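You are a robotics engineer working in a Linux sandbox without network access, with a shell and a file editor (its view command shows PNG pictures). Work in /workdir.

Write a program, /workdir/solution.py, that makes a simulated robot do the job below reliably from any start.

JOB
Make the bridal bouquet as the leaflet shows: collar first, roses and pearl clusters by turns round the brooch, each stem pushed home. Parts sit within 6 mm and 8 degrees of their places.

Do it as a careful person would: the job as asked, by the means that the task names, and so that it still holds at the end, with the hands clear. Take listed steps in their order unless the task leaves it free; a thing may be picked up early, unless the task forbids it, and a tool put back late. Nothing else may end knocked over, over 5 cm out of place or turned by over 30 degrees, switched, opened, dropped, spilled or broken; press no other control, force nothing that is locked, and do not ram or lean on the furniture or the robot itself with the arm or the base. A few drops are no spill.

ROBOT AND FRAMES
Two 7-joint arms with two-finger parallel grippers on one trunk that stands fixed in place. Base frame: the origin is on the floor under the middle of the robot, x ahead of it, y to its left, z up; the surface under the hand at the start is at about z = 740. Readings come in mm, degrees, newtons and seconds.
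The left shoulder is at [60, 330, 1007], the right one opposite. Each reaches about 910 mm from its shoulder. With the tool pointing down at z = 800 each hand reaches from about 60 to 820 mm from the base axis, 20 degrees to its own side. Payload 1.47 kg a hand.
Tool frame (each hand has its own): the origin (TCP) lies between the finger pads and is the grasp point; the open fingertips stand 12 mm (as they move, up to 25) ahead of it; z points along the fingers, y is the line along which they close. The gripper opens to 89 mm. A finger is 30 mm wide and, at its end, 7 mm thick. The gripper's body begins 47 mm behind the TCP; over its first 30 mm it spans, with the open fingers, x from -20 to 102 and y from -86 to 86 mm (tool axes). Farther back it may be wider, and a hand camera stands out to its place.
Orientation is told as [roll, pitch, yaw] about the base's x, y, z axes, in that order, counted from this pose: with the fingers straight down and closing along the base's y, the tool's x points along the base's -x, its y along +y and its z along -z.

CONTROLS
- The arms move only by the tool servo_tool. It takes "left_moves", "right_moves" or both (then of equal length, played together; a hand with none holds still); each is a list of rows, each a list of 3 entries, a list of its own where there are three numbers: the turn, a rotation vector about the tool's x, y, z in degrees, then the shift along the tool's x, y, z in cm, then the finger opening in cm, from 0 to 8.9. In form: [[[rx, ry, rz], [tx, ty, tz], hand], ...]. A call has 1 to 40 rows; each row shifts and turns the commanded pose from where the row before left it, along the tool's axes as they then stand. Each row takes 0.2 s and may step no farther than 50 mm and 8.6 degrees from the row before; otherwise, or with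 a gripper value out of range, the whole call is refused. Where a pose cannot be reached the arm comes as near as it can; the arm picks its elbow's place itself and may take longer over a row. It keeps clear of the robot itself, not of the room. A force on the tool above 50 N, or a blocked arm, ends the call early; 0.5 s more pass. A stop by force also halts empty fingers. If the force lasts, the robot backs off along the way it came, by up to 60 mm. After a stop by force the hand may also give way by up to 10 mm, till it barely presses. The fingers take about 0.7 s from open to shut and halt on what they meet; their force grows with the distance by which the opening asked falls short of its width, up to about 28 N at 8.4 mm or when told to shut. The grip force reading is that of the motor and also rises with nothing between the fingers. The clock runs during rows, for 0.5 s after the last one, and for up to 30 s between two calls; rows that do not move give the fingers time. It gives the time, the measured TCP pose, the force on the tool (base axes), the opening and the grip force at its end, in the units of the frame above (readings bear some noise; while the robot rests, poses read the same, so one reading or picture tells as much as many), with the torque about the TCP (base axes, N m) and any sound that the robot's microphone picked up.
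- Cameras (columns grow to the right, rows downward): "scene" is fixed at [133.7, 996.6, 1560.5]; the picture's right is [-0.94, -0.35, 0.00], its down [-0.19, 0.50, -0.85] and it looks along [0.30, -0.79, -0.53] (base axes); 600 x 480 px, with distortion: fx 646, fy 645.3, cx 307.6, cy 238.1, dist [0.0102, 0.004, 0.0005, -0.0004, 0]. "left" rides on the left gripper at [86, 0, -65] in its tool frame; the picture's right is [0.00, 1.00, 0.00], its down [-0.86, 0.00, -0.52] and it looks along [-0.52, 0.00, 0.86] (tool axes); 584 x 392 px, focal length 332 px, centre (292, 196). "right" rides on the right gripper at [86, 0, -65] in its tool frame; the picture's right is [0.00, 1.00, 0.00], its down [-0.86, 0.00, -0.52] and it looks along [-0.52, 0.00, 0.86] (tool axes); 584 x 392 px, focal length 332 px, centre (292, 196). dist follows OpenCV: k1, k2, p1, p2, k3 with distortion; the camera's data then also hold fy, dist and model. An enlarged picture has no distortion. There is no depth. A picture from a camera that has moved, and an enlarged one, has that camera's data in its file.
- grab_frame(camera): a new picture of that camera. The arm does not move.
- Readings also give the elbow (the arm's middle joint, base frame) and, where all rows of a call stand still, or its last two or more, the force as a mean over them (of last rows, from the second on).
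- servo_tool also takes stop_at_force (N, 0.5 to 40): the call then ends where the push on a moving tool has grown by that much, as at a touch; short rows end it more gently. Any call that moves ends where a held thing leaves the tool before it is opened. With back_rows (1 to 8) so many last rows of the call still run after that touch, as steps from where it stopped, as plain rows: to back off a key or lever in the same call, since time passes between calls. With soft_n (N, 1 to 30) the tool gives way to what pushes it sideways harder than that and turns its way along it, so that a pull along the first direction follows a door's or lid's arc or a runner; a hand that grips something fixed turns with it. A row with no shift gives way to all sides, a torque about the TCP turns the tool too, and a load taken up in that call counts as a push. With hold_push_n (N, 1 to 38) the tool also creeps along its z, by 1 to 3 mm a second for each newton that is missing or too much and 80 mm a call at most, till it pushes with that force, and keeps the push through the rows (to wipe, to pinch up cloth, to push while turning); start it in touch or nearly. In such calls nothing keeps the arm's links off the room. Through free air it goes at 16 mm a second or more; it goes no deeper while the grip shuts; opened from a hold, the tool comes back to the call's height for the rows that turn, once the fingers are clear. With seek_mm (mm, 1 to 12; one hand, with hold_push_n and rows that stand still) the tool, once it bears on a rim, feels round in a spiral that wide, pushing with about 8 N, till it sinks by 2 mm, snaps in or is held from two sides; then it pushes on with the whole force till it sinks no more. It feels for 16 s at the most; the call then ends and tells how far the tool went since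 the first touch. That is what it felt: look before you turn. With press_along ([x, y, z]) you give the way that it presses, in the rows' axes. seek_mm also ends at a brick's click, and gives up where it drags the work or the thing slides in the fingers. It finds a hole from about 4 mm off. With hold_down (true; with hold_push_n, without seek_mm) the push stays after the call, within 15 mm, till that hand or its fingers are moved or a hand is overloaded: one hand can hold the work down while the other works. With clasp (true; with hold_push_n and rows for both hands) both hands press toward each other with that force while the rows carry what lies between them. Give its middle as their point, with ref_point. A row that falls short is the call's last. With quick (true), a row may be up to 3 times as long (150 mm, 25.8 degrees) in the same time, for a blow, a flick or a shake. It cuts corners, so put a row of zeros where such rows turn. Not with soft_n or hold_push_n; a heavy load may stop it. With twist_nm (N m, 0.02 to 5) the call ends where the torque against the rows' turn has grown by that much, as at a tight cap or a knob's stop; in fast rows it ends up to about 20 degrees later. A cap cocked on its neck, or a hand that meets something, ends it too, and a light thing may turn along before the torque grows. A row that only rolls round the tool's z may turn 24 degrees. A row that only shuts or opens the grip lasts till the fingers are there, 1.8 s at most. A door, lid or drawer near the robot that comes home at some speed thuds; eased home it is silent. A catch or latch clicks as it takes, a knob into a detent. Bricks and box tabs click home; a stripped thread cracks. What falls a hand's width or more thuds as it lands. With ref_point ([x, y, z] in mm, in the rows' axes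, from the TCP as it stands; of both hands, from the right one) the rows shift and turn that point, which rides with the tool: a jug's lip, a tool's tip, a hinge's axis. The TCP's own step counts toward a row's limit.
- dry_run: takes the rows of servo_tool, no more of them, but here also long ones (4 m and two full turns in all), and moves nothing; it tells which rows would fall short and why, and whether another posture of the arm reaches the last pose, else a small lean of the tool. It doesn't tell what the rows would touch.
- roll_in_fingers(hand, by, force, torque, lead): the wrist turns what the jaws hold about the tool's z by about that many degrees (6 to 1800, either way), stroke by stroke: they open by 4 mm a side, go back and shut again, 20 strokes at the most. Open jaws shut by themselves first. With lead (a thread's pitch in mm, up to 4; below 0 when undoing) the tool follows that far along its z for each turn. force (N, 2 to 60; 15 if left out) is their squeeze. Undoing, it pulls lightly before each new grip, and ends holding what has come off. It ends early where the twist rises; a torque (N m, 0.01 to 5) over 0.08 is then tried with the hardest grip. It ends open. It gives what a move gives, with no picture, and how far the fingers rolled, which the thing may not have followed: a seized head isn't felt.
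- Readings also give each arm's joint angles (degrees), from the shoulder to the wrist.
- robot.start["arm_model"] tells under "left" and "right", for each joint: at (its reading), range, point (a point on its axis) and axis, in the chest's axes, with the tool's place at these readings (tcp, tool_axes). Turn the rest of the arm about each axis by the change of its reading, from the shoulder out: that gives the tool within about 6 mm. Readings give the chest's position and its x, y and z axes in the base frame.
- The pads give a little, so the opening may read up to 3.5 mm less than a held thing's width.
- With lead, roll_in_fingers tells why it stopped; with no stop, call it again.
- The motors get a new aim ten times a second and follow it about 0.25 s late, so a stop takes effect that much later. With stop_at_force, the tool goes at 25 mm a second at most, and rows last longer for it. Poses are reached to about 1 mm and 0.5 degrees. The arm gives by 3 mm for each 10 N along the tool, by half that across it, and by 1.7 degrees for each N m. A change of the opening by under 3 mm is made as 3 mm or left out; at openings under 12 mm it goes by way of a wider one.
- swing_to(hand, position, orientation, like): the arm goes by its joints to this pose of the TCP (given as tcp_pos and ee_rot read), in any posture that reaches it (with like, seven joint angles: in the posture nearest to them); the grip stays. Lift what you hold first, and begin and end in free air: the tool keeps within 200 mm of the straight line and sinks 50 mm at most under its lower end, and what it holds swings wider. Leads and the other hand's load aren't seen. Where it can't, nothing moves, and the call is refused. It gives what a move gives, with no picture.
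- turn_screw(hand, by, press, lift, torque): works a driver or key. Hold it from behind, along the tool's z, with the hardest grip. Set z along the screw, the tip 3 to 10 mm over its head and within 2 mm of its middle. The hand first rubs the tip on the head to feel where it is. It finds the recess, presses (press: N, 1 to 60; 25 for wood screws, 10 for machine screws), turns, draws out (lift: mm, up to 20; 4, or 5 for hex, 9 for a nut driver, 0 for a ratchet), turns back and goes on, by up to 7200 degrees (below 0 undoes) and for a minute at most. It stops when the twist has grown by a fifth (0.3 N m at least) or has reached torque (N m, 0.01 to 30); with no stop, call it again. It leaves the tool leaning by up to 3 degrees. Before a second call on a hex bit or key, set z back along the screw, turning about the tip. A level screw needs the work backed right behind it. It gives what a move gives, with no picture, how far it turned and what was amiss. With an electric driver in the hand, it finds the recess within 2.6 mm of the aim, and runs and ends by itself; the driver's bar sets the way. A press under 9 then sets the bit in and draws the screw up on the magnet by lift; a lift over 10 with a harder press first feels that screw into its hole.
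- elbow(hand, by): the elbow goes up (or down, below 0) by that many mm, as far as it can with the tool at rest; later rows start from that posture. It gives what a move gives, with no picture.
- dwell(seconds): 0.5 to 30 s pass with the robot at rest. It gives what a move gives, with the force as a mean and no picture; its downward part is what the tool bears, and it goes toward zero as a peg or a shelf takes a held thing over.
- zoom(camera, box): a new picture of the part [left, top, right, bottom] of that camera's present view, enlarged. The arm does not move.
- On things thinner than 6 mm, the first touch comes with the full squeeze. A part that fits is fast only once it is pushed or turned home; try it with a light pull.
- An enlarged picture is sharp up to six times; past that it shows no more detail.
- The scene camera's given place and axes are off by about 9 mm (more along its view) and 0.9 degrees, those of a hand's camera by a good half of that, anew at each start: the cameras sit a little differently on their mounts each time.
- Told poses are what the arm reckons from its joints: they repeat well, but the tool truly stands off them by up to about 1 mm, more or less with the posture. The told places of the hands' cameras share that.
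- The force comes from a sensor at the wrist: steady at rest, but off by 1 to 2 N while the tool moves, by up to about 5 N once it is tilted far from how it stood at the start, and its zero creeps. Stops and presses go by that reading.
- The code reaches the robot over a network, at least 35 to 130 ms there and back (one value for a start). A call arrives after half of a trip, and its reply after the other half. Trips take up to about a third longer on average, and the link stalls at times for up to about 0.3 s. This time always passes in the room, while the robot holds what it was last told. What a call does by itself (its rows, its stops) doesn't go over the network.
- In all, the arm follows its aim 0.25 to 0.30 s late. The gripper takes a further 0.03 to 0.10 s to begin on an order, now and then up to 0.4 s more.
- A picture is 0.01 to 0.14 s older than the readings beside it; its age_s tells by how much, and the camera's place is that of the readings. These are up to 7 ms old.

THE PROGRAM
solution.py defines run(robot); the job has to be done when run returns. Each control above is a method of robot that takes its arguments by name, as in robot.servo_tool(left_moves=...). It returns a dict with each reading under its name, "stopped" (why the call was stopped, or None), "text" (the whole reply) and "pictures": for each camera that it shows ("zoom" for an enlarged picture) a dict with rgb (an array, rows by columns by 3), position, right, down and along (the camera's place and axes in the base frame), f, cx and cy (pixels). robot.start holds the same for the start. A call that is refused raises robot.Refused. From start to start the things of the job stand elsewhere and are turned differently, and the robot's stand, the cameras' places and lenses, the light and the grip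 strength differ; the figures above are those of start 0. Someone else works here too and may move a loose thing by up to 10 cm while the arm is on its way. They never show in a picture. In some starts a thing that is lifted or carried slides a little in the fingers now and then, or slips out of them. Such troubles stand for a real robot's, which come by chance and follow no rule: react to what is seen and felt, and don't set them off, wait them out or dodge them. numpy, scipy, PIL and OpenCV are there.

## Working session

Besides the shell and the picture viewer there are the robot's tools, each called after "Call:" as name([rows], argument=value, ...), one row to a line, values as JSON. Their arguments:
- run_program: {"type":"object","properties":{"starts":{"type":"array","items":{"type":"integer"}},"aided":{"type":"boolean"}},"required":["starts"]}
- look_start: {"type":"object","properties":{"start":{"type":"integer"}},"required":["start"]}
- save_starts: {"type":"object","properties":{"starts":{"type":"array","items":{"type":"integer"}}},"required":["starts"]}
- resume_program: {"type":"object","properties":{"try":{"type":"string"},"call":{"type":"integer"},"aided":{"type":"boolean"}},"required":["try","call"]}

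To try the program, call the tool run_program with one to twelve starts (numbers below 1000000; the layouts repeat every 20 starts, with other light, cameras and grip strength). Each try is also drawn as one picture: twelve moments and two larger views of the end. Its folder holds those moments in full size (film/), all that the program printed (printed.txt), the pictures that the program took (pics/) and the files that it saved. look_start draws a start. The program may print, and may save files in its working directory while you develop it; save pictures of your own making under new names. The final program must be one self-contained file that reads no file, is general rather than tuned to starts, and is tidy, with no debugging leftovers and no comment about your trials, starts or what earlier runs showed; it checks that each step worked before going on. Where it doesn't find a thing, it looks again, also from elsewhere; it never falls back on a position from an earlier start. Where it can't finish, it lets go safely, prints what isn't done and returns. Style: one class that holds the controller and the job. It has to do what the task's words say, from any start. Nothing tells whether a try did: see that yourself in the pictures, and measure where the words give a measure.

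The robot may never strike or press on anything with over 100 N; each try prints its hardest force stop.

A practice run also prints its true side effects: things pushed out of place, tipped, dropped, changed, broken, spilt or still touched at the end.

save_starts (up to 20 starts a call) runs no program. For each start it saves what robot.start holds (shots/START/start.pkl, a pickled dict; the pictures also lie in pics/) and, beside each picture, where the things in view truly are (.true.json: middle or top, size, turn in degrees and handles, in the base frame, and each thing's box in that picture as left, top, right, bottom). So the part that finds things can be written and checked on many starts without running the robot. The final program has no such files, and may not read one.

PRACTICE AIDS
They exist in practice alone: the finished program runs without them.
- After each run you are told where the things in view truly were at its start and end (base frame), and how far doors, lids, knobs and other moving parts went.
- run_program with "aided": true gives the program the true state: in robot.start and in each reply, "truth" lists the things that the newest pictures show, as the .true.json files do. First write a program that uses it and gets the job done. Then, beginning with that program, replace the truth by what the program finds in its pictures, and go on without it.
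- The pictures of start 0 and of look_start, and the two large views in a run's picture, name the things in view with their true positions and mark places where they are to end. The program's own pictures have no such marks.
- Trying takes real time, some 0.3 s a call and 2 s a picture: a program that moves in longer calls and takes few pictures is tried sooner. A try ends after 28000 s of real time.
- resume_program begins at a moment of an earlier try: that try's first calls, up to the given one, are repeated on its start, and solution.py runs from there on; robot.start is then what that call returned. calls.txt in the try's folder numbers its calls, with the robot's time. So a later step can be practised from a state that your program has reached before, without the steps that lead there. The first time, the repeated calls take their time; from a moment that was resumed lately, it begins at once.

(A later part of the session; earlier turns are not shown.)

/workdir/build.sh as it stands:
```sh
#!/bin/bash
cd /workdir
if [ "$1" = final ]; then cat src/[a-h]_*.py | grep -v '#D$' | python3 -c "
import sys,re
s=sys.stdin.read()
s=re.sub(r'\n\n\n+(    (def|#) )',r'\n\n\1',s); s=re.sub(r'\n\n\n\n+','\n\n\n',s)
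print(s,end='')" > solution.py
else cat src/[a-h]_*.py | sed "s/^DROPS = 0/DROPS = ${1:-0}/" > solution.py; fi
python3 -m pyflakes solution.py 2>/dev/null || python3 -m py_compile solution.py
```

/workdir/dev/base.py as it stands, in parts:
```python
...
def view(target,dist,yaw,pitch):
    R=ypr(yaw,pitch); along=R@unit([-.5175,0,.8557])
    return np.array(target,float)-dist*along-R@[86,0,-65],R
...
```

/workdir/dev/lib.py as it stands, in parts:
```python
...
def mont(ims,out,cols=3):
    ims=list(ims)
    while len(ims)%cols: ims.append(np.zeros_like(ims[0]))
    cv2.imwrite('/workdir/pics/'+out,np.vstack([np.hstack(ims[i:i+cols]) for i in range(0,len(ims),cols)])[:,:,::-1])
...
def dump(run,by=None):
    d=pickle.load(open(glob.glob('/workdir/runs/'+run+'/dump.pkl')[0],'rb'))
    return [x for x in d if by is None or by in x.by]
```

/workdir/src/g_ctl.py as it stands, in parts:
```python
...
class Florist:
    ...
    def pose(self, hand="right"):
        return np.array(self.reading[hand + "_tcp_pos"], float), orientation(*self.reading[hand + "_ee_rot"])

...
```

```bash
cd /workdir && cat src/g_ctl.py; cat dev/lib.py; cat dev/mock.py; ls runs/019_start1 runs/019_start1/film
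```

```text
# ---------------------------------------------------------------- the robot at work

class Setback(Exception):
    """A step did not work; it can be tried again after a new look."""


class NoWay(Setback):
    """The hand cannot get to where it is wanted."""


class Florist:
    """Drives the robot and does the job."""

    def __init__(self, robot):
        self.robot = robot
        self.reading = robot.start
        self.arms = {hand: read_arm(robot.start, hand) for hand in ("left", "right")}
        self.cameras = {hand: self.read_camera(hand) for hand in ("left", "right")}
        self.left_shift = None
        self.opening = WIDE_OPEN
        self.holder = None
        self.collar = None
        self.collar_on = False
        self.stand = None
        self.loose = []
        self.placed = {}
        self.held = None
        self.picked_at = None
        self.stray_near = WORK_MIDDLE + 20 * UP
        self.setbacks = Counter()
        self.chance = np.random.default_rng(0)
        self.dump = [] #D

    # ------------------------------------------------------------ moving

    def pose(self, hand="right"):
        return np.array(self.reading[hand + "_tcp_pos"], float), orientation(*self.reading[hand + "_ee_rot"])

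    def width(self):
        return self.reading["right_gripper_width"]

    def rows_through(self, poses, step, swing):
        position, axes = self.pose()
        rows = []
        for target, target_axes in poses:
            shift = target - position
            rotation = Rotation.from_matrix(axes.T @ target_axes).as_rotvec(degrees=True)
            count = int(max(1, np.ceil(norm(shift) / step), np.ceil(norm(rotation) / swing)))
            for _ in range(count):
                rows.append([(rotation / count).tolist(), (axes.T @ shift / count / 10).tolist(), self.opening / 10])
                axes = axes @ turn(rotation / count)
            position = target
        return rows

    def move(self, poses, step=40.0, rest=0, **guard):
        """Goes through the poses in straight lines. Returns False if a guard ended the move."""
        rows = self.rows_through(poses + poses[-1:] * rest, step, 8.0)
        for first in range(0, len(rows), 40):
            self.reading = self.robot.servo_tool(right_moves=rows[first:first + 40], **guard)
            stopped = self.reading["stopped"] or ""
            if not guard and (stopped or "out of reach" in self.reading["text"]): self.log("TEXT", stopped, [l for l in self.reading["text"].split("\n") if "reach" in l], self.pose()[0], self.reading["right_joint angles"]) #D
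            if self.held and (self.width() < 0.7 * self.held.width or "left the tool" in stopped):
                self.held, self.loose = None, []
                self.stray_near = np.append(self.pose()[0][:2], TABLE_Z + 20)
                raise Setback("it slipped out of the fingers")
            if guard and "force" in stopped:
                return False
            if stopped:
                raise Setback(stopped)
            if "out of reach" in self.reading["text"]:
                raise NoWay("a pose was out of reach")
        return True

    def shift(self, offset, step=20.0, **options):
        position, axes = self.pose()
        return self.move([(position + offset, axes)], step, **options)

    def settle_at(self, position, axes, within=0.4):
        """Goes to a nearby pose and takes out what the readings show to be left over."""
        for _ in range(3):
            reached, reached_axes = self.pose()
            if norm(position - reached) < within and np.abs(axes - reached_axes).max() < within / 80:
                break
            self.move([(position, axes)], 10.0, rest=1)

    def press(self, way, force):
        """Pushes what is held along a way of the room, giving way to the sides."""
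        self.move([self.pose()], rest=4, hold_push_n=force, soft_n=3.0, press_along=(way @ self.pose()[1]).tolist())

    def set_fingers(self, opening):
        self.opening = float(min(opening, WIDE_OPEN))
        self.move([self.pose()])

    def raise_elbow(self):
        """The arm lets its elbow drift aside on long moves, while the plans are made with it up."""
        if abs(np.prod(np.sin(np.radians(self.reading["right_joint angles"][1:3])))) > 0.18:
            self.reading = self.robot.elbow(hand="right", by=200.0)

    def park_left_hand(self):
        """Sets the left hand aside, with its camera looking level across the table."""
        self.reading = self.robot.swing_to(hand="left", position=[440.0, 460.0, 1060.0], orientation=[0.0, -55.0, -90.0],
                                           like=[-42.0, 6.0, 0.0, 100.0, 42.0, 116.0, 50.0])

    # ------------------------------------------------------------ keeping clear

    def known_stems(self):
        return self.loose + list(self.placed.values())

    def room_distance(self, points, ignore=None):
        """How far each point is from the nearest thing that the robot knows of."""
        height = points[..., 2] - TABLE_Z
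        distances, back = [height], []
        for stem in self.known_stems():
            back.append(stem.head[0] + 20)
            if stem is not ignore:
                distances.append(norm(points - stem.head) - KINDS[stem.kind].radius - 1)
                distances.append(segment_distance(points, stem.tip, stem.head) - 3)
        if self.stand:
            distances.append(box_distance(points, self.stand.centre, self.stand.axes, self.stand.half_size))
            back.append(self.stand.centre[0] + np.abs(self.stand.axes[0]) @ self.stand.half_size)
        if self.collar is not None and self.collar is not ignore:
            distances.append(cylinder_distance(points, self.collar[:3] - 2 * UP, collar_axis(self.collar), COLLAR_RADIUS, 11))
        if self.holder:
            for radius, low, high in ((HOLDER_FOOT_RADIUS, -HOLDER_HEIGHT, -72), (18, -72, 0), (32, -4, 12), (24, 12, SOCKET_MOUTH)):
                distances.append(cylinder_distance(points, self.holder.centre + (low + high) / 2 * UP, UP, radius, (high - low) / 2))
            # The leaflet leans back somewhere behind the work; all of that space is left alone.
            slope = 0.9 * (max(back + [self.holder.centre[0] + HOLDER_FOOT_RADIUS]) + 15 + 0.5 * height - points[..., 0])
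            distances.append(np.max([slope, height - 270, self.holder.centre[1] - 150 - points[..., 1]], 0))
        return np.min(distances, 0)

    def robot_distance(self, points):
        """How far each point is from the left arm and from the right arm's own base."""
        tcp, _, joints, _ = forward(self.arms["left"], np.array([self.reading["left_joint angles"]]))
        chain = [joints[0, 0] - 270 * UP, *joints[0, [0, 2, 3, 4, 6]], tcp[0]]
        shoulder = self.arms["right"].points[0]
        links = list(zip(chain, chain[1:])) + [(shoulder - 270 * UP, shoulder)]
        return np.min([segment_distance(points, a, b) for a, b in links], 0) - 95

    def clearance(self, positions, orientations, opening=None, ignore=None):
        """For rows of poses: the least gap between the hand and anything else.

        Without an opening it is the hand as it is now, with what it holds.
        """
        balls = hand_balls(opening or max(self.width(), self.opening))
        if self.held and not opening:
            balls = np.vstack([balls, part_balls(self.held)])
        points = positions[:, None] + balls[:, :3] @ orientations.transpose(0, 2, 1)
        large = balls[:, 3] > 20
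        return np.minimum((self.room_distance(points, ignore) - balls[:, 3]).min(1),
                          (self.robot_distance(points[:, large]) - balls[large, 3]).min(1))

    def working_cost(self, positions, orientations, openings, ignore, *ways_out):
        """For rows of poses at which the fingers work: how strained they are and how tight, also on the ways out."""
        cost = posture_cost(*inverse(self.arms["right"], positions, orientations))
        rows = np.nonzero(np.isfinite(cost))[0]
        gap = np.min([self.clearance(positions[rows], orientations[rows], opening, ignore) for opening in openings], 0)
        cost[rows[gap < 0.5]] = np.inf
        rows, gap = rows[gap >= 0.5], gap[gap >= 0.5]
        for way in ways_out:
            cost[rows] += posture_cost(*inverse(self.arms["right"], positions[rows] + way[rows], orientations[rows]))
            for share in (0.4, 1):
                gap = np.minimum(gap, self.clearance(positions[rows] + share * way[rows], orientations[rows], max(openings), ignore))
        cost[rows] += np.where(gap > 0.5, 2.5 * np.exp(-gap / 4), np.inf)
        return cost

    def route_to(self, position, axes):
        """A way to the pose over the top of things, turning as the joints would; None if there is none."""
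        start, start_axes = self.pose()
        ends, ends_axes = np.array([start, position]), np.array([start_axes, axes])
        joints, _ = inverse(self.arms["right"], ends, ends_axes)
        joints[0, 6] += 360 * np.round((self.reading["right_joint angles"][6] - joints[0, 6]) / 360)
        count = int(max(np.abs(joints[1] - joints[0]).max() / 6.5, norm(position - start) / 35)) + 1
        shares = np.arange(count + 1)[:, None] / count
        turning = forward(self.arms["right"], joints[0] + shares * (joints[1] - joints[0]))[1]
        turning[0], turning[-1] = start_axes, axes
        wanted = min(20.0, self.clearance(ends, ends_axes).min() - 3)
        for level in ends[:, 2].min() + np.array([0, 30, 60, 100, 150, 200, 260]):
            raised = np.column_stack([ends[:, :2], np.maximum(ends[:, 2], level)])
            across = raised[0] + shares * (raised[1] - raised[0])
            uprights = np.linspace(ends, raised, 6).reshape(-1, 3)
            if (self.clearance(across, turning).min() > max(wanted, 15.0)
                    and self.clearance(uprights, np.tile(ends_axes, (6, 1, 1))).min() > wanted):
                way = list(zip(across, turning))
                way = way[:1] + way if level > start[2] else way[1:]
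                return way + [way[-1], (position, axes)] if level > position[2] else way
        return None

    def in_reach(self, poses):
        thinned = poses[::-int(np.ceil(len(poses) / 38))][::-1]
        return "fall short" not in self.robot.dry_run(right_moves=self.rows_through(thinned, 1e4, 1e4))["text"]

    def visit(self, positions, orientations, cost=0.0, onward=None):
        """Goes to the best of the poses offered and tells which it was.

        onward holds, for each of them, a position that has to be in reach from there as well.
        """
        self.raise_elbow()
        joints, miss = inverse(self.arms["right"], positions, orientations)
        now = np.array(self.reading["right_joint angles"])
        gap = self.clearance(positions, orientations)
        cost = (cost + posture_cost(joints, miss) + np.abs(joints - now)[:, 4:].sum(1) / 400
                + np.where(gap > 1, np.maximum(25 - gap, 0) / 50, np.inf))
        # After a setback the same step is tried in another way.
        cost += 0.3 * self.setbacks[len(self.parts_left())] * self.chance.random(len(cost))
        for index in np.argsort(cost)[:20]:
            way = np.isfinite(cost[index]) and self.route_to(positions[index], orientations[index])
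            if way and self.in_reach(way + ([] if onward is None else [(onward[index], orientations[index])])):
                self.move(way, rest=1)
                return index
        raise NoWay("no way leads to the pose that is needed")

    # ------------------------------------------------------------ looking

    def read_camera(self, hand):
        """A hand's camera in its tool frame, with the correction of its mount that is found later."""
        shot = self.reading["pictures"][hand]
        return Record(**vars(in_tool_frame(read_view(shot), *self.pose(hand))), gains=colour_gains(shot["rgb"]), fix=np.zeros(6))

    def picture(self, hand="right", target=None, field=None):
        """A picture from a hand's camera, enlarged to be field mm high at the target if that is given."""
        camera, (position, axes) = self.cameras[hand], self.pose(hand)
        if field is None:
            shot = self.robot.grab_frame(camera=hand)["pictures"][hand]
        else:
            whole, target = corrected(camera, camera.fix), (target - position) @ axes
            size = np.array(camera.rgb.shape[1::-1])
            half = size / 2 * np.clip(field * pixels_per_mm(whole, target) / size[1], 1 / 6, 0.98)
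            middle = np.clip(project(whole, target), half, size - half)
            box = np.round([*(middle - half), *(middle + half)]).astype(int).tolist()
            shot = self.robot.zoom(camera=hand, box=box)["pictures"]["zoom"]
        view = Record(**{**vars(read_view(shot)), "position": position + axes @ camera.position, "gains": camera.gains})
        self.dump.append(Record(time=self.reading["time_s"], hand=hand, view=corrected(view, camera.fix), pose=self.pose(), held=self.held, holder=self.holder, placed=dict(self.placed), loose=list(self.loose), stand=self.stand, by=[f.name for f in __import__("traceback").extract_stack()[-5:-1]], field=field)) #D
        return corrected(view, camera.fix)

    def look_at(self, target, heading, tilt, distance, field=None):
        """A picture of the target, looking towards about that heading (None for any) and so far from straight down."""
        camera = self.cameras["right"]
        sight = SIGHT_PAST_LOAD if self.held else camera.axes[:, 2]
        asides = (0, -20, 20, -45, 45) if heading is not None else range(0, 360, 30) if tilt else (0,)
        bouquet = [np.append(self.holder.centre + 35 * UP, 105)] if self.collar_on else []
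        positions, orientations, cost = [], [], []
        for aside, (steeper, farther) in product(asides, ((0, 0), (10, 0), (-10, 0), (0, 60), (25, 80), (-25, 30))):
            bearing = (heading or 0) + aside
            line = -direction(bearing + 180, tilt - steeper)
            options = orientations_aiming(sight, line)
            options = options[options[:, 2, 2] < -0.5]
            positions.append(target - (distance + farther) * line - options @ camera.position)
            orientations.append(options)
            if heading is None:
                askew = 2 + 2 * options[:, 2, 2]
            else:
                askew = abs(aside) / 40 + 1 + unit(options[:, :, 0] * [1, 1, 0]) @ direction(bearing, 90)
            blind = hidden(target - distance * line, target, bouquet)[0]
            cost.append(askew + abs(steeper) / 15 + farther / 100 + 3 * blind)
        self.visit(np.vstack(positions), np.vstack(orientations), np.concatenate(cost))
        return self.picture("right", target, field)
import glob,pickle,time,sys
for _f in sorted(glob.glob('/workdir/src/[a-f]_*.py')): exec(compile(open(_f).read(),_f,'exec'))
np.set_printoptions(precision=2,suppress=True,linewidth=180)
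RUNS=sorted(glob.glob('/workdir/runs/00[89]_start*'),key=lambda r:int(r.split('start')[1]))
def load(r): return {k:Record(**v,gains=colour_gains(cv2.imread(r+'/pics/000_right.png')[:,:,::-1])) for k,v in pickle.load(open(r+'/views.pkl','rb')).items()}
def truth(v,name): return [t for t in v.truth if t['name']==name]
def mont(ims,out,cols=3):
    ims=list(ims)
    while len(ims)%cols: ims.append(np.zeros_like(ims[0]))
    cv2.imwrite('/workdir/pics/'+out,np.vstack([np.hstack(ims[i:i+cols]) for i in range(0,len(ims),cols)])[:,:,::-1])
def dots(im,px,col=(0,255,0),r=1):
    for q in np.reshape(px,(-1,2)): cv2.circle(im,(int(round(q[0])),int(round(q[1]))),r,col,1 if r>1 else -1)
    return im
def dump(run,by=None):
    d=pickle.load(open(glob.glob('/workdir/runs/'+run+'/dump.pkl')[0],'rb'))
    return [x for x in d if by is None or by in x.by]
exec(open('/workdir/dev/lib.py').read())
exec(compile(open('/workdir/src/g_ctl.py').read()+open('/workdir/src/h_job.py').read(),'ctl','exec'))
def mock(run,x):
    n=int(run.split('start')[1])%20
    st=pickle.load(open(f'/workdir/shots/{n}/start.pkl','rb'))
    F=Florist(Record(start=st))
    F.reading=dict(st); F.reading['left_joint angles']=[-42.0, 6.0, 0.0, 100.0, 42.0, 116.0, 50.0]
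    F.holder,F.stand,F.loose,F.placed,F.held=x.holder,x.stand,list(x.loose),dict(x.placed),x.held
    F.collar_on=True; F.collar=np.append(x.holder.centre+SEATED_COLLAR,[0,0,0])
    F.log=lambda *a: print(*a)
    return F
runs/019_start1:
calls.txt
dump.pkl
film
film.png
log.txt
pics
printed.txt
solution.py

runs/019_start1/film:
00_0s.png
01_17s.png
02_43s.png
03_62s.png
04_83s.png
05_105s.png
06_127s.png
07_159s.png
08_192s.png
09_229s.png
10_282s.png
11_317s.png
```

View /workdir/runs/019_start1/film.png

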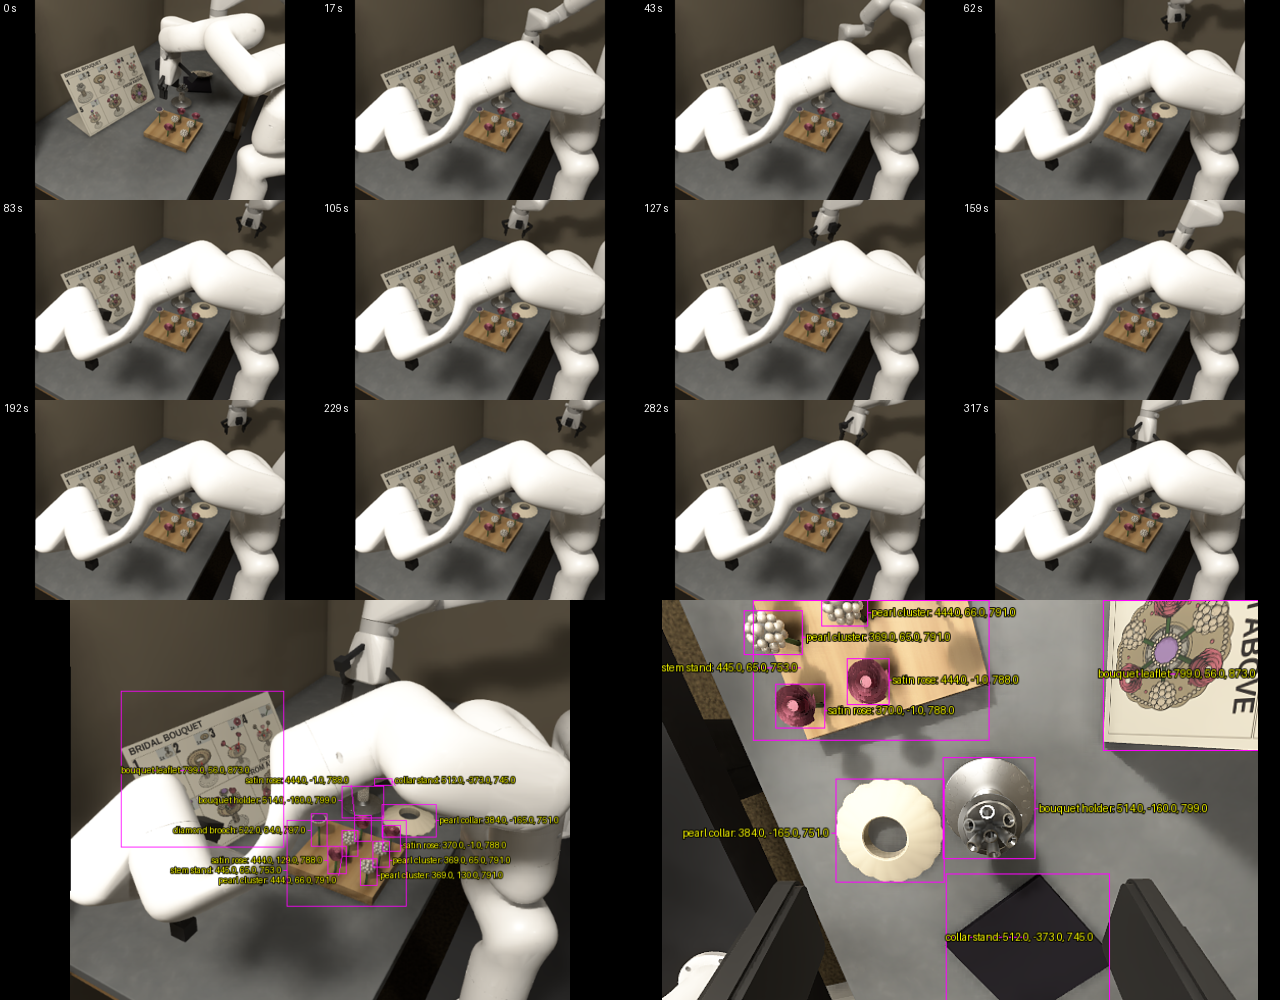

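```bash
cd /workdir && grep -l "slipped\|left the tool" runs/*/log.txt runs/*/printed.txt 2>/dev/null | sed 's/\/[a-z]*.txt//' | sort -u; for f in $(grep -l "slipped\|left the tool" runs/*/log.txt); do echo == $f; grep -B4 -m3 "slipped" $f | cut -c1-220; done; sed -n 1,80p runs/019_start1/calls.txt | cut -c1-200
```

```text
runs/017_start20
runs/017_start8
runs/018_start8
runs/019_start1
== runs/017_start20/log.txt
== runs/017_start8/log.txt
== runs/018_start8/log.txt
== runs/019_start1/log.txt
41 went in [-0.38, -0.57, -0.04] [-0.5, -0.1, -0.1]
43 gripped collar 58.4 [-0.3, -0.3, 0.0]
48 holder [513.48, -160.77, 823.3] -36.78 0.39 [1.21, -0.23, 0.0]
51 TEXT stopped in row 4 (right hand): the held thing left the tool; the commanded pose is now the measured one [] [513.7, -161.1, 910.6] [22.1, 6.4, -1.8, 118.8, 0.3, 55.0, 35.1]
51 SETBACK collar it slipped out of the fingers
1 4.7 s swing_to
2 5.5 s servo_tool
3 7.2 s elbow
4 7.4 s dry_run
5 9.4 s servo_tool
6 9.5 s grab_frame
7 9.9 s zoom
8 11.6 s dry_run
9 14.0 s servo_tool
10 14.1 s grab_frame
11 14.2 s zoom
12 14.4 s dry_run
13 16.6 s servo_tool
14 16.7 s zoom
15 16.9 s dry_run
16 21.0 s servo_tool
17 21.0 s zoom
18 21.2 s dry_run
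19 25.6 s servo_tool
20 25.7 s zoom
21 25.9 s dry_run
22 31.1 s servo_tool
23 31.2 s zoom
24 32.4 s servo_tool
25 33.6 s elbow
26 33.7 s dry_run
27 37.5 s servo_tool
28 37.6 s grab_frame
29 41.1 s servo_tool
30 42.9 s servo_tool
31 44.6 s servo_tool
32 44.8 s dry_run
33 48.4 s servo_tool
34 48.5 s zoom
35 49.3 s dry_run
36 50.7 s servo_tool
37 52.4 s servo_tool
38 52.5 s dry_run
39 54.6 s servo_tool
40 54.6 s grab_frame
41 55.0 s zoom
42 56.5 s dry_run
43 59.0 s servo_tool
44 59.0 s grab_frame
45 59.1 s zoom
46 59.2 s zoom
47 59.3 s zoom
48 59.5 s dry_run
49 61.6 s servo_tool
50 61.6 s grab_frame
51 61.8 s zoom
52 61.9 s zoom
53 61.9 s zoom
54 62.1 s dry_run
55 65.4 s servo_tool
56 65.4 s grab_frame
57 65.5 s zoom
58 65.6 s zoom
59 65.7 s zoom
60 66.0 s dry_run
61 68.2 s servo_tool
62 68.2 s grab_frame
63 68.4 s zoom
64 68.5 s zoom
65 68.5 s zoom
66 68.7 s dry_run
67 71.2 s servo_tool
68 71.2 s grab_frame
69 71.3 s zoom
70 71.4 s zoom
71 71.5 s zoom
72 71.7 s dry_run
73 74.1 s servo_tool
74 74.2 s grab_frame
75 74.3 s zoom
76 74.4 s zoom
77 74.5 s zoom
78 74.7 s dry_run
79 78.3 s servo_tool
80 78.4 s grab_frame
```

```bash
cd /workdir && grep -h -i "setback\|slip" runs/*/log.txt | cut -c1-150 | grep -v "nowhere" | head -50; grep -i -c "slip" runs/*/printed.txt | grep -v ":0"; cat > dev/t30.py <<'E'
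exec(open('/workdir/dev/lib.py').read())
d=dump('019_start1')
ims=[]
for x in d:
    if 30<x.time<56: print(x.time,x.by,x.pose[0]); ims.append(x.view.rgb)
mont(ims[-6:],'t30.png',2)
E
python3 dev/t30.py
```

```text
175 SETBACK rose no rose lies so that it can be gripped
175 SETBACK rose no rose lies so that it can be gripped
175 SETBACK rose no rose lies so that it can be gripped
175 SETBACK rose no rose lies so that it can be gripped
175 SETBACK rose no rose lies so that it can be gripped
175 SETBACK rose no rose lies so that it can be gripped
175 SETBACK rose no rose lies so that it can be gripped
175 SETBACK rose no rose lies so that it can be gripped
192 SETBACK rose no rose lies so that it can be gripped
192 SETBACK rose no rose lies so that it can be gripped
192 SETBACK rose no rose lies so that it can be gripped
192 SETBACK rose no rose lies so that it can be gripped
192 SETBACK rose no rose lies so that it can be gripped
192 SETBACK rose no rose lies so that it can be gripped
192 SETBACK rose no rose lies so that it can be gripped
192 SETBACK rose no rose lies so that it can be gripped
125 SETBACK rose the rose slid in the fingers
208 SETBACK rose no rose lies so that it can be gripped
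208 SETBACK rose no rose lies so that it can be gripped
208 SETBACK rose no rose lies so that it can be gripped
208 SETBACK rose no rose lies so that it can be gripped
208 SETBACK rose no rose lies so that it can be gripped
208 SETBACK rose no rose lies so that it can be gripped
208 SETBACK rose no rose lies so that it can be gripped
208 SETBACK rose no rose lies so that it can be gripped
119 SETBACK rose the views of the held rose do not agree
179 SETBACK rose no rose lies so that it can be gripped
179 SETBACK rose no rose lies so that it can be gripped
179 SETBACK rose no rose lies so that it can be gripped
179 SETBACK rose no rose lies so that it can be gripped
179 SETBACK rose no rose lies so that it can be gripped
179 SETBACK rose no rose lies so that it can be gripped
179 SETBACK rose no rose lies so that it can be gripped
179 SETBACK rose no rose lies so that it can be gripped
244 SETBACK rose a pose was out of reach
183 SETBACK rose the rose was not where the fingers went for it
250 SETBACK pearl cluster the pearl cluster slid in the fingers
356 SETBACK pearl cluster the pearl cluster slid in the fingers
391 SETBACK pearl cluster the pearl cluster slid in the fingers
429 SETBACK pearl cluster the pearl cluster slid in the fingers
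385 SETBACK brooch the brooch was not where the fingers went for it
45 SETBACK collar stopped in row 5 (right hand): the held thing left the tool; the commanded pose is now the measured one
296 SETBACK rose the rose slid in the fingers
320 SETBACK rose the rose slid in the fingers
342 SETBACK rose the rose slid in the fingers
640 SETBACK brooch the brooch was not where the fingers went for it
678 SETBACK brooch stopped in row 3 (right hand): the held thing left the tool; the commanded pose is now the measured one
357 SETBACK pearl cluster no way leads to the pose that is needed
360 SETBACK pearl cluster no way leads to the pose that is needed
362 SETBACK pearl cluster no way leads to the pose that is needed
runs/019_start1/printed.txt:1
31.1 ['make_bouquet', 'fit_collar', 'study_collar', 'look_at'] [ 520.6 -418.1  886. ]
37.5 ['run', 'make_bouquet', 'fit_collar', 'pick_collar'] [ 530.7 -488.1  831.5]
48.4 ['make_bouquet', 'fit_collar', 'locate_holder', 'look_at'] [458.5 -90.5 933.3]
54.6 ['fit_collar', 'search_holder', 'overviews', 'look_at'] [ 542.9 -150.2 1084.2]
54.6 ['run', 'make_bouquet', 'fit_collar', 'search_holder'] [ 542.9 -150.2 1084.2]
```

View /workdir/pics/t30.png

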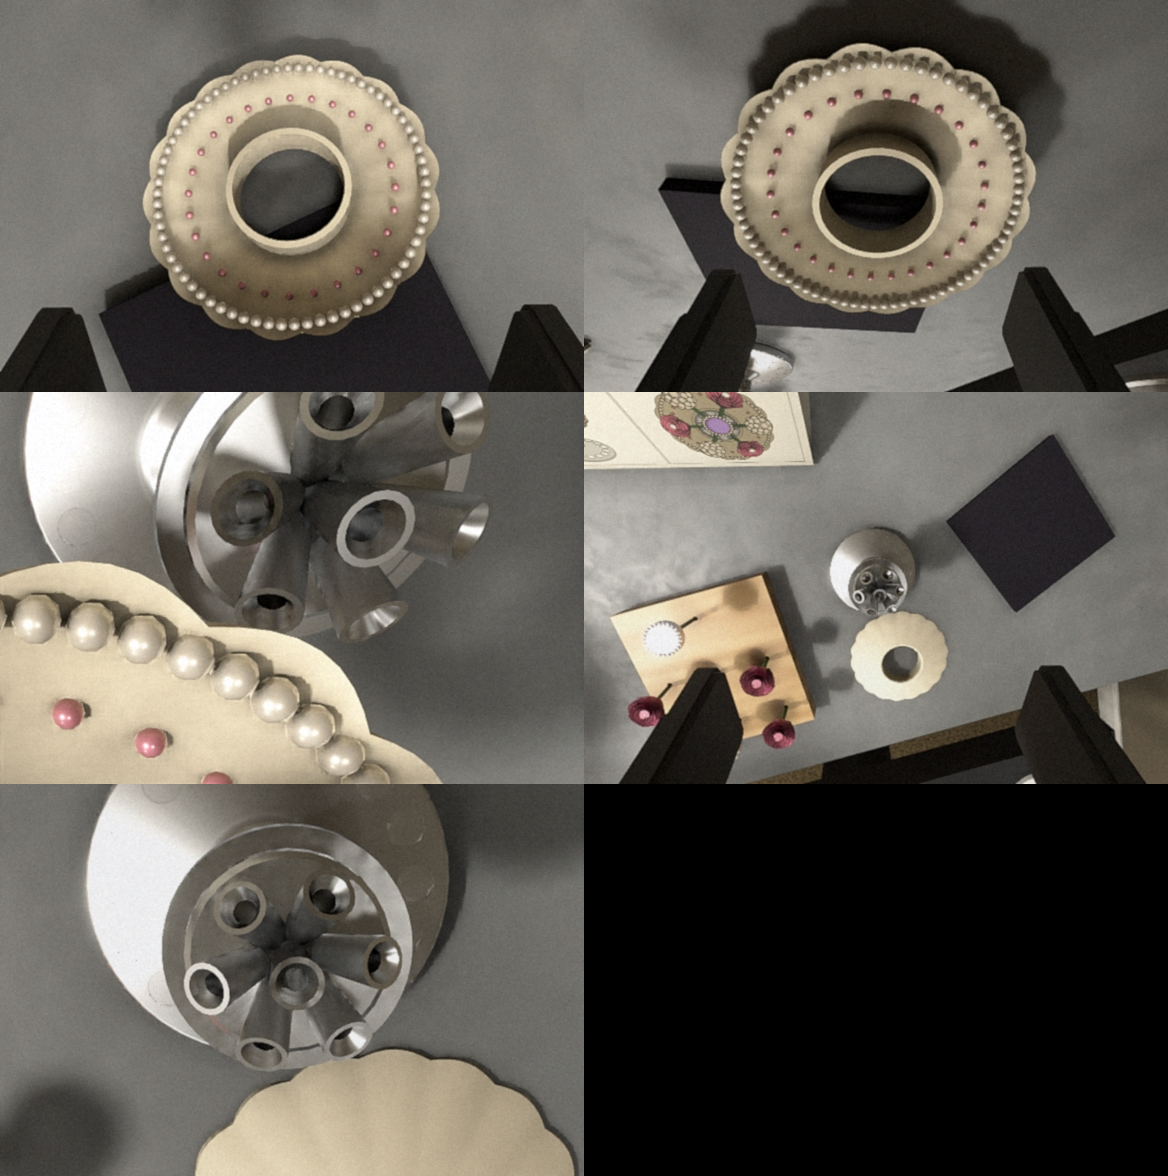

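```bash
cd /workdir && ./build.sh 3 && grep -n "^DROPS" solution.py
```

```text
57:DROPS = 3 #D
```

Call:
run_program(starts=[2,3,4,5,9,10], aided=true)

```text
start 2: the program ran to its end; ended at 920 s after 695 calls; force stops 0; side effects: bq stem1 on the floor; picture: runs/020_start2/film.png
truly, at the start (base frame, mm): bouquet holder middle [509.0, -136.0, 799.0], turned 169.0 degrees; pearl collar middle [410.0, -468.0, 761.0], turned 110.0 degrees; satin rose middle [434.0, 141.0, 788.0], turned -79.0 degrees; pearl cluster middle [373.0, 62.0, 791.0], turned -79.0 degrees; satin rose middle [458.0, 13.0, 788.0], turned -79.0 degrees; pearl cluster middle [446.0, 78.0, 791.0], turned -79.0 degrees; satin rose middle [386.0, -1.0, 788.0], turned -79.0 degrees; pearl cluster middle [360.0, 127.0, 791.0], turned -79.0 degrees; diamond brooch middle [523.0, 91.0, 797.0], turned -79.0 degrees; stem stand middle [447.0, 77.0, 753.0], turned -79.0 degrees; collar stand middle [454.0, -399.0, 745.0], turned -92.0 degrees
truly, at the end (base frame, mm): bouquet holder middle [509.0, -136.0, 799.0], turned 169.0 degrees; pearl collar middle [510.0, -136.0, 839.0], turned 140.0 degrees; satin rose middle [475.0, -129.0, 867.0], turned -155.0 degrees; pearl cluster middle [222.0, 120.0, 38.0], turned 168.0 degrees; satin rose middle [532.0, -110.0, 867.0], turned -24.0 degrees; pearl cluster middle [497.0, -102.0, 870.0], turned -9.0 degrees; satin rose middle [521.0, -169.0, 867.0], turned 78.0 degrees; pearl cluster middle [486.0, -164.0, 870.0], turned 37.0 degrees; diamond brooch middle [523.0, 90.0, 797.0], turned -79.0 degrees; stem stand middle [447.0, 77.0, 753.0], turned -79.0 degrees; bouquet leaflet middle [763.0, 109.0, 873.0], turned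 -104.0 degrees; collar stand middle [454.0, -399.0, 745.0], turned -92.0 degrees
TEST DROP collar 0
Setback with the collar: it slipped out of the fingers.
TEST DROP pearl cluster 2
Setback with the pearl cluster: it slipped out of the fingers.
Setback with the pearl cluster: no pearl cluster is to be seen.
Setback with the pearl cluster: no pearl cluster is to be seen.
Setback with the pearl cluster: no pearl cluster is to be seen.
Setback with the pearl cluster: no pearl cluster is to be seen.
Setback with the pearl cluster: no pearl cluster is to be seen.
Setback with the pearl cluster: no pearl cluster is to be seen.
Setback with the pearl cluster: no pearl cluster is to be seen.
Setback with the pearl cluster: no pearl cluster is to be seen.
Not done: pearl cluster, brooch.

start 3: the program ran to its end; ended at 625 s after 436 calls; force stops 0; side effects: none; picture: runs/020_start3/film.png
truly, at the start (base frame, mm): bouquet holder middle [527.0, -262.0, 799.0], turned -131.0 degrees; pearl collar middle [425.0, -515.0, 761.0], turned 164.0 degrees; satin rose middle [493.0, 31.0, 788.0], turned -122.0 degrees; pearl cluster middle [396.0, 16.0, 791.0], turned -122.0 degrees; satin rose middle [425.0, -79.0, 788.0], turned -122.0 degrees; pearl cluster middle [459.0, -23.0, 791.0], turned -122.0 degrees; satin rose middle [361.0, -41.0, 788.0], turned -122.0 degrees; pearl cluster middle [430.0, 71.0, 791.0], turned -122.0 degrees; diamond brooch middle [525.0, -66.0, 797.0], turned -122.0 degrees; stem stand middle [460.0, -24.0, 753.0], turned -122.0 degrees; bouquet leaflet middle [794.0, 39.0, 873.0], turned -109.0 degrees; collar stand middle [459.0, -493.0, 745.0], turned -89.0 degrees
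truly, at the end (base frame, mm): bouquet holder middle [527.0, -262.0, 799.0], turned -131.0 degrees; pearl collar middle [528.0, -263.0, 839.0], turned -120.0 degrees; satin rose middle [492.0, -255.0, 867.0], turned 165.0 degrees; pearl cluster middle [563.0, -269.0, 870.0], turned -101.0 degrees; satin rose middle [538.0, -295.0, 868.0], turned 86.0 degrees; pearl cluster middle [515.0, -227.0, 870.0], turned 64.0 degrees; satin rose middle [550.0, -236.0, 867.0], turned -47.0 degrees; pearl cluster middle [503.0, -290.0, 870.0], turned 129.0 degrees; diamond brooch middle [528.0, -260.0, 889.0], turned -166.0 degrees; stem stand middle [460.0, -24.0, 753.0], turned -122.0 degrees; bouquet leaflet middle [794.0, 39.0, 873.0], turned -109.0 degrees
TEST DROP pearl cluster 1
Setback with the pearl cluster: it slipped out of the fingers.
TEST DROP pearl cluster 1
Setback with the pearl cluster: it slipped out of the fingers.
TEST DROP brooch 0
Setback with the brooch: it slipped out of the fingers.
The bouquet is made.

start 4: the program ran to its end; ended at 349 s after 246 calls; force stops 0; side effects: bq stem4 is still touched; picture: runs/020_start4/film.png
truly, at the start (base frame, mm): bouquet holder middle [418.0, -116.0, 799.0], turned -66.0 degrees; pearl collar middle [438.0, -403.0, 761.0], turned -178.0 degrees; satin rose middle [396.0, 152.0, 788.0], turned -91.0 degrees; pearl cluster middle [320.0, 87.0, 791.0], turned -91.0 degrees; satin rose middle [395.0, 22.0, 788.0], turned -91.0 degrees; pearl cluster middle [395.0, 87.0, 791.0], turned -91.0 degrees; satin rose middle [320.0, 21.0, 788.0], turned -91.0 degrees; pearl cluster middle [321.0, 153.0, 791.0], turned -91.0 degrees; diamond brooch middle [474.0, 85.0, 797.0], turned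 -91.0 degrees; stem stand middle [397.0, 87.0, 753.0], turned -91.0 degrees; collar stand middle [458.0, -347.0, 745.0], turned -102.0 degrees; bouquet leaflet middle [704.0, 105.0, 873.0], turned -98.0 degrees
truly, at the end (base frame, mm): bouquet holder middle [418.0, -116.0, 799.0], turned -66.0 degrees; pearl collar middle [419.0, -115.0, 839.0], turned -116.0 degrees; satin rose middle [396.0, 152.0, 788.0], turned -91.0 degrees; pearl cluster middle [320.0, 87.0, 791.0], turned -91.0 degrees; satin rose middle [433.0, -147.0, 868.0], turned 89.0 degrees; pearl cluster middle [395.0, 87.0, 791.0], turned -91.0 degrees; satin rose middle [160.0, -86.0, 744.0], turned -102.0 degrees; pearl cluster middle [321.0, 153.0, 791.0], turned -91.0 degrees; diamond brooch middle [474.0, 85.0, 797.0], turned -91.0 degrees; collar stand middle [458.0, -347.0, 745.0], turned -102.0 degrees; bouquet leaflet middle [704.0, 105.0, 873.0], turned -98.0 degrees
TEST DROP collar 0
Setback with the collar: it slipped out of the fingers.
TEST DROP rose 1
Setback with the rose: it slipped out of the fingers.
Setback with the rose: the rose is no longer where it was.
Setback with the rose: the rose is no longer where it was.
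Setback with the rose: the stand is nowhere to be seen.
Setback with the rose: the stand is nowhere to be seen.
Setback with the rose: the stand is nowhere to be seen.
Setback with the rose: the stand is nowhere to be seen.
Setback with the rose: the stand is nowhere to be seen.
Setback while withdrawing: no way leads to the pose that is needed.
Not done: rose, rose, pearl cluster, pearl cluster, pearl cluster, brooch.

start 5: the program ran to its end; ended at 431 s after 288 calls; force stops 0; side effects: none; picture: runs/020_start5/film.png
truly, at the start (base frame, mm): bouquet holder middle [493.0, -194.0, 799.0], turned 83.0 degrees; pearl collar middle [547.0, -477.0, 761.0], turned 131.0 degrees; satin rose middle [494.0, 79.0, 788.0], turned -90.0 degrees; pearl cluster middle [419.0, 15.0, 791.0], turned -90.0 degrees; satin rose middle [494.0, -51.0, 788.0], turned -90.0 degrees; pearl cluster middle [494.0, 16.0, 791.0], turned -90.0 degrees; satin rose middle [420.0, -51.0, 788.0], turned -90.0 degrees; pearl cluster middle [419.0, 80.0, 791.0], turned -90.0 degrees; diamond brooch middle [572.0, 14.0, 797.0], turned -90.0 degrees; stem stand middle [495.0, 15.0, 753.0], turned -90.0 degrees; collar stand middle [513.0, -504.0, 745.0], turned -98.0 degrees
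truly, at the end (base frame, mm): bouquet holder middle [494.0, -194.0, 799.0], turned 83.0 degrees; pearl collar middle [493.0, -193.0, 839.0], turned 162.0 degrees; satin rose middle [489.0, -228.0, 868.0], turned -108.0 degrees; pearl cluster middle [419.0, 14.0, 791.0], turned -90.0 degrees; satin rose middle [463.0, 6.0, 778.0], turned 153.0 degrees; pearl cluster middle [496.0, 17.0, 790.0], turned -90.0 degrees; satin rose middle [526.0, -180.0, 867.0], turned 6.0 degrees; pearl cluster middle [419.0, 80.0, 791.0], turned -90.0 degrees; diamond brooch middle [572.0, 14.0, 797.0], turned -90.0 degrees; stem stand middle [495.0, 15.0, 753.0], turned -90.0 degrees
TEST DROP rose 1
Setback with the rose: it slipped out of the fingers.
Setback with the rose: no rose lies so that it can be gripped.
Setback with the rose: no rose lies so that it can be gripped.
Setback with the rose: no rose lies so that it can be gripped.
Setback with the rose: no rose lies so that it can be gripped.
Setback with the rose: no rose lies so that it can be gripped.
Setback with the rose: no rose lies so that it can be gripped.
Setback with the rose: no rose lies so that it can be gripped.
Setback with the rose: no rose lies so that it can be gripped.
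Not done: rose, pearl cluster, pearl cluster, pearl cluster, brooch.

start 9: the program ran to its end; ended at 696 s after 527 calls; force stops 0; side effects: none; picture: runs/020_start9/film.png
truly, at the start (base frame, mm): bouquet holder middle [375.0, -50.0, 799.0], turned -4.0 degrees; pearl collar middle [319.0, -260.0, 761.0], turned 56.0 degrees; satin rose middle [425.0, 242.0, 788.0], turned -109.0 degrees; pearl cluster middle [333.0, 205.0, 791.0], turned -109.0 degrees; satin rose middle [384.0, 120.0, 788.0], turned -109.0 degrees; pearl cluster middle [405.0, 182.0, 791.0], turned -109.0 degrees; satin rose middle [312.0, 144.0, 788.0], turned -109.0 degrees; pearl cluster middle [355.0, 268.0, 791.0], turned -109.0 degrees; diamond brooch middle [478.0, 156.0, 797.0], turned -109.0 degrees; stem stand middle [406.0, 181.0, 753.0], turned -109.0 degrees; bouquet leaflet middle [691.0, 189.0, 873.0], turned -88.0 degrees; collar stand middle [363.0, -270.0, 745.0], turned -69.0 degrees
truly, at the end (base frame, mm): bouquet holder middle [375.0, -50.0, 799.0], turned -4.0 degrees; pearl collar middle [376.0, -49.0, 839.0], turned 89.0 degrees; satin rose middle [359.0, -18.0, 867.0], turned -57.0 degrees; pearl cluster middle [338.0, -46.0, 870.0], turned 127.0 degrees; satin rose middle [410.0, -53.0, 867.0], turned 127.0 degrees; pearl cluster middle [396.0, -19.0, 870.0], turned -127.0 degrees; satin rose middle [355.0, -79.0, 867.0], turned 102.0 degrees; pearl cluster middle [391.0, -83.0, 870.0], turned -57.0 degrees; diamond brooch middle [377.0, -51.0, 889.0], turned -113.0 degrees; collar stand middle [363.0, -270.0, 745.0], turned -69.0 degrees; stem stand middle [396.0, 181.0, 753.0], turned -109.0 degrees; bouquet leaflet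 middle [699.0, 188.0, 873.0], turned -87.0 degrees
Setback with the collar: it slipped out of the fingers.
TEST DROP rose 0
Setback with the rose: it slipped out of the fingers.
Setback with the rose: the views of the held rose do not agree.
TEST DROP rose 2
Setback with the rose: it slipped out of the fingers.
Setback with the rose: stopped in row 2 (right hand): the arm was blocked (forearm on something outside); the commanded pose is now the measured one.
TEST DROP rose 0
Setback with the rose: it slipped out of the fingers.
The bouquet is made.

start 10: the program crashed; ended at 431 s after 291 calls; force stops 0; side effects: none; picture: runs/020_start10/film.png
truly, at the start (base frame, mm): bouquet holder middle [473.0, -84.0, 799.0], turned -143.0 degrees; pearl collar middle [421.0, -395.0, 761.0], turned 94.0 degrees; satin rose middle [445.0, 193.0, 788.0], turned -89.0 degrees; pearl cluster middle [371.0, 127.0, 791.0], turned -89.0 degrees; satin rose middle [447.0, 63.0, 788.0], turned -89.0 degrees; pearl cluster middle [445.0, 129.0, 791.0], turned -89.0 degrees; satin rose middle [373.0, 62.0, 788.0], turned -89.0 degrees; pearl cluster middle [369.0, 193.0, 791.0], turned -89.0 degrees; diamond brooch middle [524.0, 129.0, 797.0], turned -89.0 degrees; stem stand middle [447.0, 129.0, 753.0], turned -89.0 degrees; collar stand middle [441.0, -327.0, 745.0], turned -98.0 degrees; bouquet leaflet middle [776.0, 197.0, 873.0], turned -82.0 degrees
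truly, at the end (base frame, mm): bouquet holder middle [473.0, -84.0, 799.0], turned -142.0 degrees; pearl collar middle [474.0, -85.0, 839.0], turned 136.0 degrees; satin rose middle [501.0, -63.0, 868.0], turned -51.0 degrees; pearl cluster middle [597.0, 37.0, 757.0], turned -3.0 degrees; satin rose middle [441.0, -72.0, 867.0], turned 163.0 degrees; pearl cluster middle [445.0, 129.0, 791.0], turned -89.0 degrees; satin rose middle [478.0, -119.0, 868.0], turned 70.0 degrees; pearl cluster middle [369.0, 194.0, 791.0], turned -89.0 degrees; diamond brooch middle [524.0, 129.0, 797.0], turned -89.0 degrees; stem stand middle [447.0, 129.0, 753.0], turned -89.0 degrees
TEST DROP pearl cluster 1
Setback with the pearl cluster: it slipped out of the fingers.
Setback with the pearl cluster: the pearl cluster is no longer where it was.
Setback with the pearl cluster: the pearl cluster is no longer where it was.
Setback with the pearl cluster: the pearl cluster is no longer where it was.
Setback with the pearl cluster: the pearl cluster is no longer where it was.
Traceback (most recent call last):
  File "solution.py", line 1504, in run
    Florist(robot).make_bouquet()
    ~~~~~~~~~~~~~~~~~~~~~~~~~~~^^
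  File "solution.py", line 1478, in make_bouquet
    self.set_stem(part)
    ~~~~~~~~~~~~~^^^^^^
  File "solution.py", line 1444, in set_stem
    self.pick_stem(kind)
    ~~~~~~~~~~~~~~^^^^^^
  File "solution.py", line 1308, in pick_stem
    if stem.kind == kind and self.grip_stem(stem, grips):
                             ~~~~~~~~~~~~~~^^^^^^^^^^^^^
  File "solution.py", line 1277, in grip_stem
    self.log("pick options", stem.kind, stem.head, grips.width, np.isfinite(cost).sum(), cost.min()) #D
                                                                                         ~~~~~~~~^^
ValueError: zero-size array to reduction operation minimum which has no identity
```

```bash
cd /workdir && echo == 9; head -30 runs/020_start9/log.txt | cut -c1-220; grep -n -B12 -A6 "blocked" runs/020_start9/log.txt | cut -c1-220 | head -50; echo == 4; sed -n '/TEST DROP rose/,$p' runs/020_start4/log.txt | cut -c1-220 | head -70
```

```text
== 9
8 holder [372.79, -52.39, 823.3] -4.37 0.5 [0.79, -1.39, 0.0]
42 calibration [3.79, 1.32, 2.03, 0.08, -0.07, 0.21] [318.52, -259.91, 762.26, 0.14, 0.13, 4.37] 0.23
52 collar before grip [0.41, -0.31, 0.33, 0.07, -0.12, -0.0] 28 0 [2.2, -28.7, 14.5, 166.9, 10.8, 41.7, 127.0]
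56 went in [-0.68, -0.46, 0.16] [0.0, 0.1, 0.1]
57 gripped collar 58.7 [0.0, 0.1, 0.1]
62 TEXT stopped in row 8 (right hand): the held thing left the tool; the commanded pose is now the measured one [] [370.5, -141.6, 913.6] [9.1, -20.3, 21.0, 146.0, 10.8, 50.5, 127.3]
62 SETBACK collar it slipped out of the fingers
66 holder [375.03, -48.98, 823.3] -4.67 0.53 [2.24, 3.41, 0.0]
96 calibration [0.11, 0.45, -0.32, 0.09, -0.05, 0.24] [344.69, -185.9, 761.65, -18.33, -6.87, 4.98] 0.25
103 collar before grip [0.46, -0.22, 0.16, 0.36, 0.33, -0.0] 28 0 [-3.8, -13.6, 45.8, 152.6, -12.7, 44.2, 124.3]
106 went in [0.43, 0.13, 0.42] [-0.1, 0.7, 0.4]
108 gripped collar 58.7 [-0.2, 0.7, 0.2]
114 holder [375.3, -50.11, 823.3] -4.75 0.54 [0.27, -1.12, 0.0]
118 held collar [-0.84, -0.35, 21.34] [0.01, -0.01, -1.0] 21
126 collar touch True [0.76, -0.25, -0.55] [-0.2, 0.3, 0.0]
128 collar pressed [1.76, 0.65, -0.55] [-2.1, -0.6, 9.9]
133 holder [375.3, -49.91, 823.3] -4.88 0.54 [0.0, 0.2, 0.0]
133 collar check [0.87, 0.3, -0.69, -0.23, 0.87, -1.67]
158   stem rose [383.92, 120.07, 819.0] [0.0, 0.0, 1.0] 0.95
158   stem brooch [478.42, 156.07, 843.0] [0.0, 0.0, 1.0] 0.82
158   stem rose [425.92, 243.07, 819.0] [0.0, 0.0, 1.0] 0.77
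158   stem pearl cluster [355.42, 268.57, 818.0] [0.0, 0.0, 1.0] 0.75
158   stem pearl cluster [404.92, 181.57, 818.0] [0.0, 0.0, 1.0] 0.75
158   stem rose [311.92, 145.57, 819.0] [0.0, 0.0, 1.0] 0.74
158   stem pearl cluster [334.42, 205.57, 818.0] [0.0, 0.0, 1.0] 0.66
158 pick options rose [383.92, 120.07, 819.0] 38.0 1220 0.11
167 grip [0.0, 0.0, 5.0] [0.21, -0.0, 0.98] 0.11 [0.2, -11.9, -75.0]
167 before grip 0.94 [0.0, 1.0, 0.0]
170 went in [0.03, 0.54, 0.7] [-0.3, 0.4, 0.3]
172 gripped rose 37.6 [-0.4, 0.4, 0.4]
66-289 beads 25
67-289 TEST DROP rose 2
68-292 SETBACK rose it slipped out of the fingers
69-309   stem rose [425.83, 241.52, 819.0] [0.0, 0.0, 1.0] 0.93
70-309   stem brooch [475.33, 159.02, 843.0] [0.0, 0.0, 1.0] 0.77
71-309   stem pearl cluster [404.83, 181.52, 818.0] [0.0, 0.0, 1.0] 0.75
72-309   stem pearl cluster [355.33, 268.52, 818.0] [0.0, 0.0, 1.0] 0.66
73-309   stem pearl cluster [334.33, 205.52, 818.0] [0.0, 0.0, 1.0] 0.65
74-309   stem rose [558.56, 174.65, 758.79] [-0.23, -0.95, 0.21] 0.36
75-309 pick options rose [558.56, 174.65, 758.79] 38.0 4 3.26
76-318 grip [0.0, 0.0, 16.0] [0.57, 0.21, 0.79] 3.28 [8.0, 39.9, -84.6]
77-318 before grip 0.88 [0.5, 1.0, 0.0]
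78:326 TEXT stopped in row 2 (right hand): the arm was blocked (forearm on something outside); the commanded pose is now the measured one [] [560.8, 166.2, 774.7] [15.9, 52.0, 31.9, 94.1, 29.8, 12.8, -89.4]
79:326 SETBACK rose stopped in row 2 (right hand): the arm was blocked (forearm on something outside); the commanded pose is now the measured one
80-343   stem rose [419.45, 241.61, 819.0] [0.0, 0.0, 1.0] 0.87
81-343   stem pearl cluster [398.45, 183.11, 818.0] [0.0, 0.0, 1.0] 0.73
82-343   stem brooch [465.95, 159.11, 843.0] [0.0, 0.0, 1.0] 0.69
83-343   stem pearl cluster [348.95, 268.61, 818.0] [0.0, 0.0, 1.0] 0.64
84-343   stem pearl cluster [326.45, 205.61, 818.0] [0.0, 0.0, 1.0] 0.62
85-343   stem rose [558.74, 175.65, 760.06] [-0.23, -0.94, 0.24] 0.37
== 4
211 TEST DROP rose 1
214 SETBACK rose it slipped out of the fingers
224   stem rose [397.36, 152.03, 819.0] [0.0, 0.0, 1.0] 0.89
224   stem brooch [472.36, 84.53, 843.0] [0.0, 0.0, 1.0] 0.89
224   stem pearl cluster [394.36, 87.53, 818.0] [0.0, 0.0, 1.0] 0.74
224   stem pearl cluster [317.86, 87.53, 818.0] [0.0, 0.0, 1.0] 0.69
224   stem pearl cluster [319.36, 152.03, 818.0] [0.0, 0.0, 1.0] 0.61
229 stray spot [150.31, -83.36, 760.0]
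243   stem rose [163.02, -61.74, 758.27] [0.63, -0.0, -0.77] 0.35
243 pick options rose [163.02, -61.74, 758.27] 38.0 0 inf
243 pick options rose [163.02, -61.74, 758.27] 4.7 1512 -0.3
255 grip [40.1, 0.0, 27.02] [-0.98, -0.0, -0.21] -0.3 [13.0, -39.1, -176.6]
255 before grip 0.0 [0.0, 0.0, 0.0]
255 SETBACK rose the rose is no longer where it was
279   stem brooch [472.63, 83.89, 843.0] [0.0, 0.0, 1.0] 0.83
279   stem rose [396.13, 151.39, 819.0] [0.0, 0.0, 1.0] 0.78
279   stem pearl cluster [394.63, 86.89, 818.0] [0.0, 0.0, 1.0] 0.75
279   stem pearl cluster [319.63, 86.89, 818.0] [0.0, 0.0, 1.0] 0.68
279   stem pearl cluster [321.13, 152.89, 818.0] [0.0, 0.0, 1.0] 0.54
282 stray spot [717.16, 151.82, 760.0]
282 stray spot [150.64, -82.94, 760.0]
296   stem rose [159.73, -103.8, 760.17] [0.63, 0.01, -0.77] 0.32
296 pick options rose [159.73, -103.8, 760.17] 38.0 2 5.93
308 grip [0.0, 0.0, 16.0] [-0.97, 0.21, -0.1] 5.93 [12.2, -43.5, 163.9]
308 before grip -0.0 [0.0, 0.0, 0.0]
308 SETBACK rose the rose is no longer where it was
310 SETBACK rose the stand is nowhere to be seen
317 SETBACK rose the stand is nowhere to be seen
324 SETBACK rose the stand is nowhere to be seen
330 SETBACK rose the stand is nowhere to be seen
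336 SETBACK rose the stand is nowhere to be seen
```

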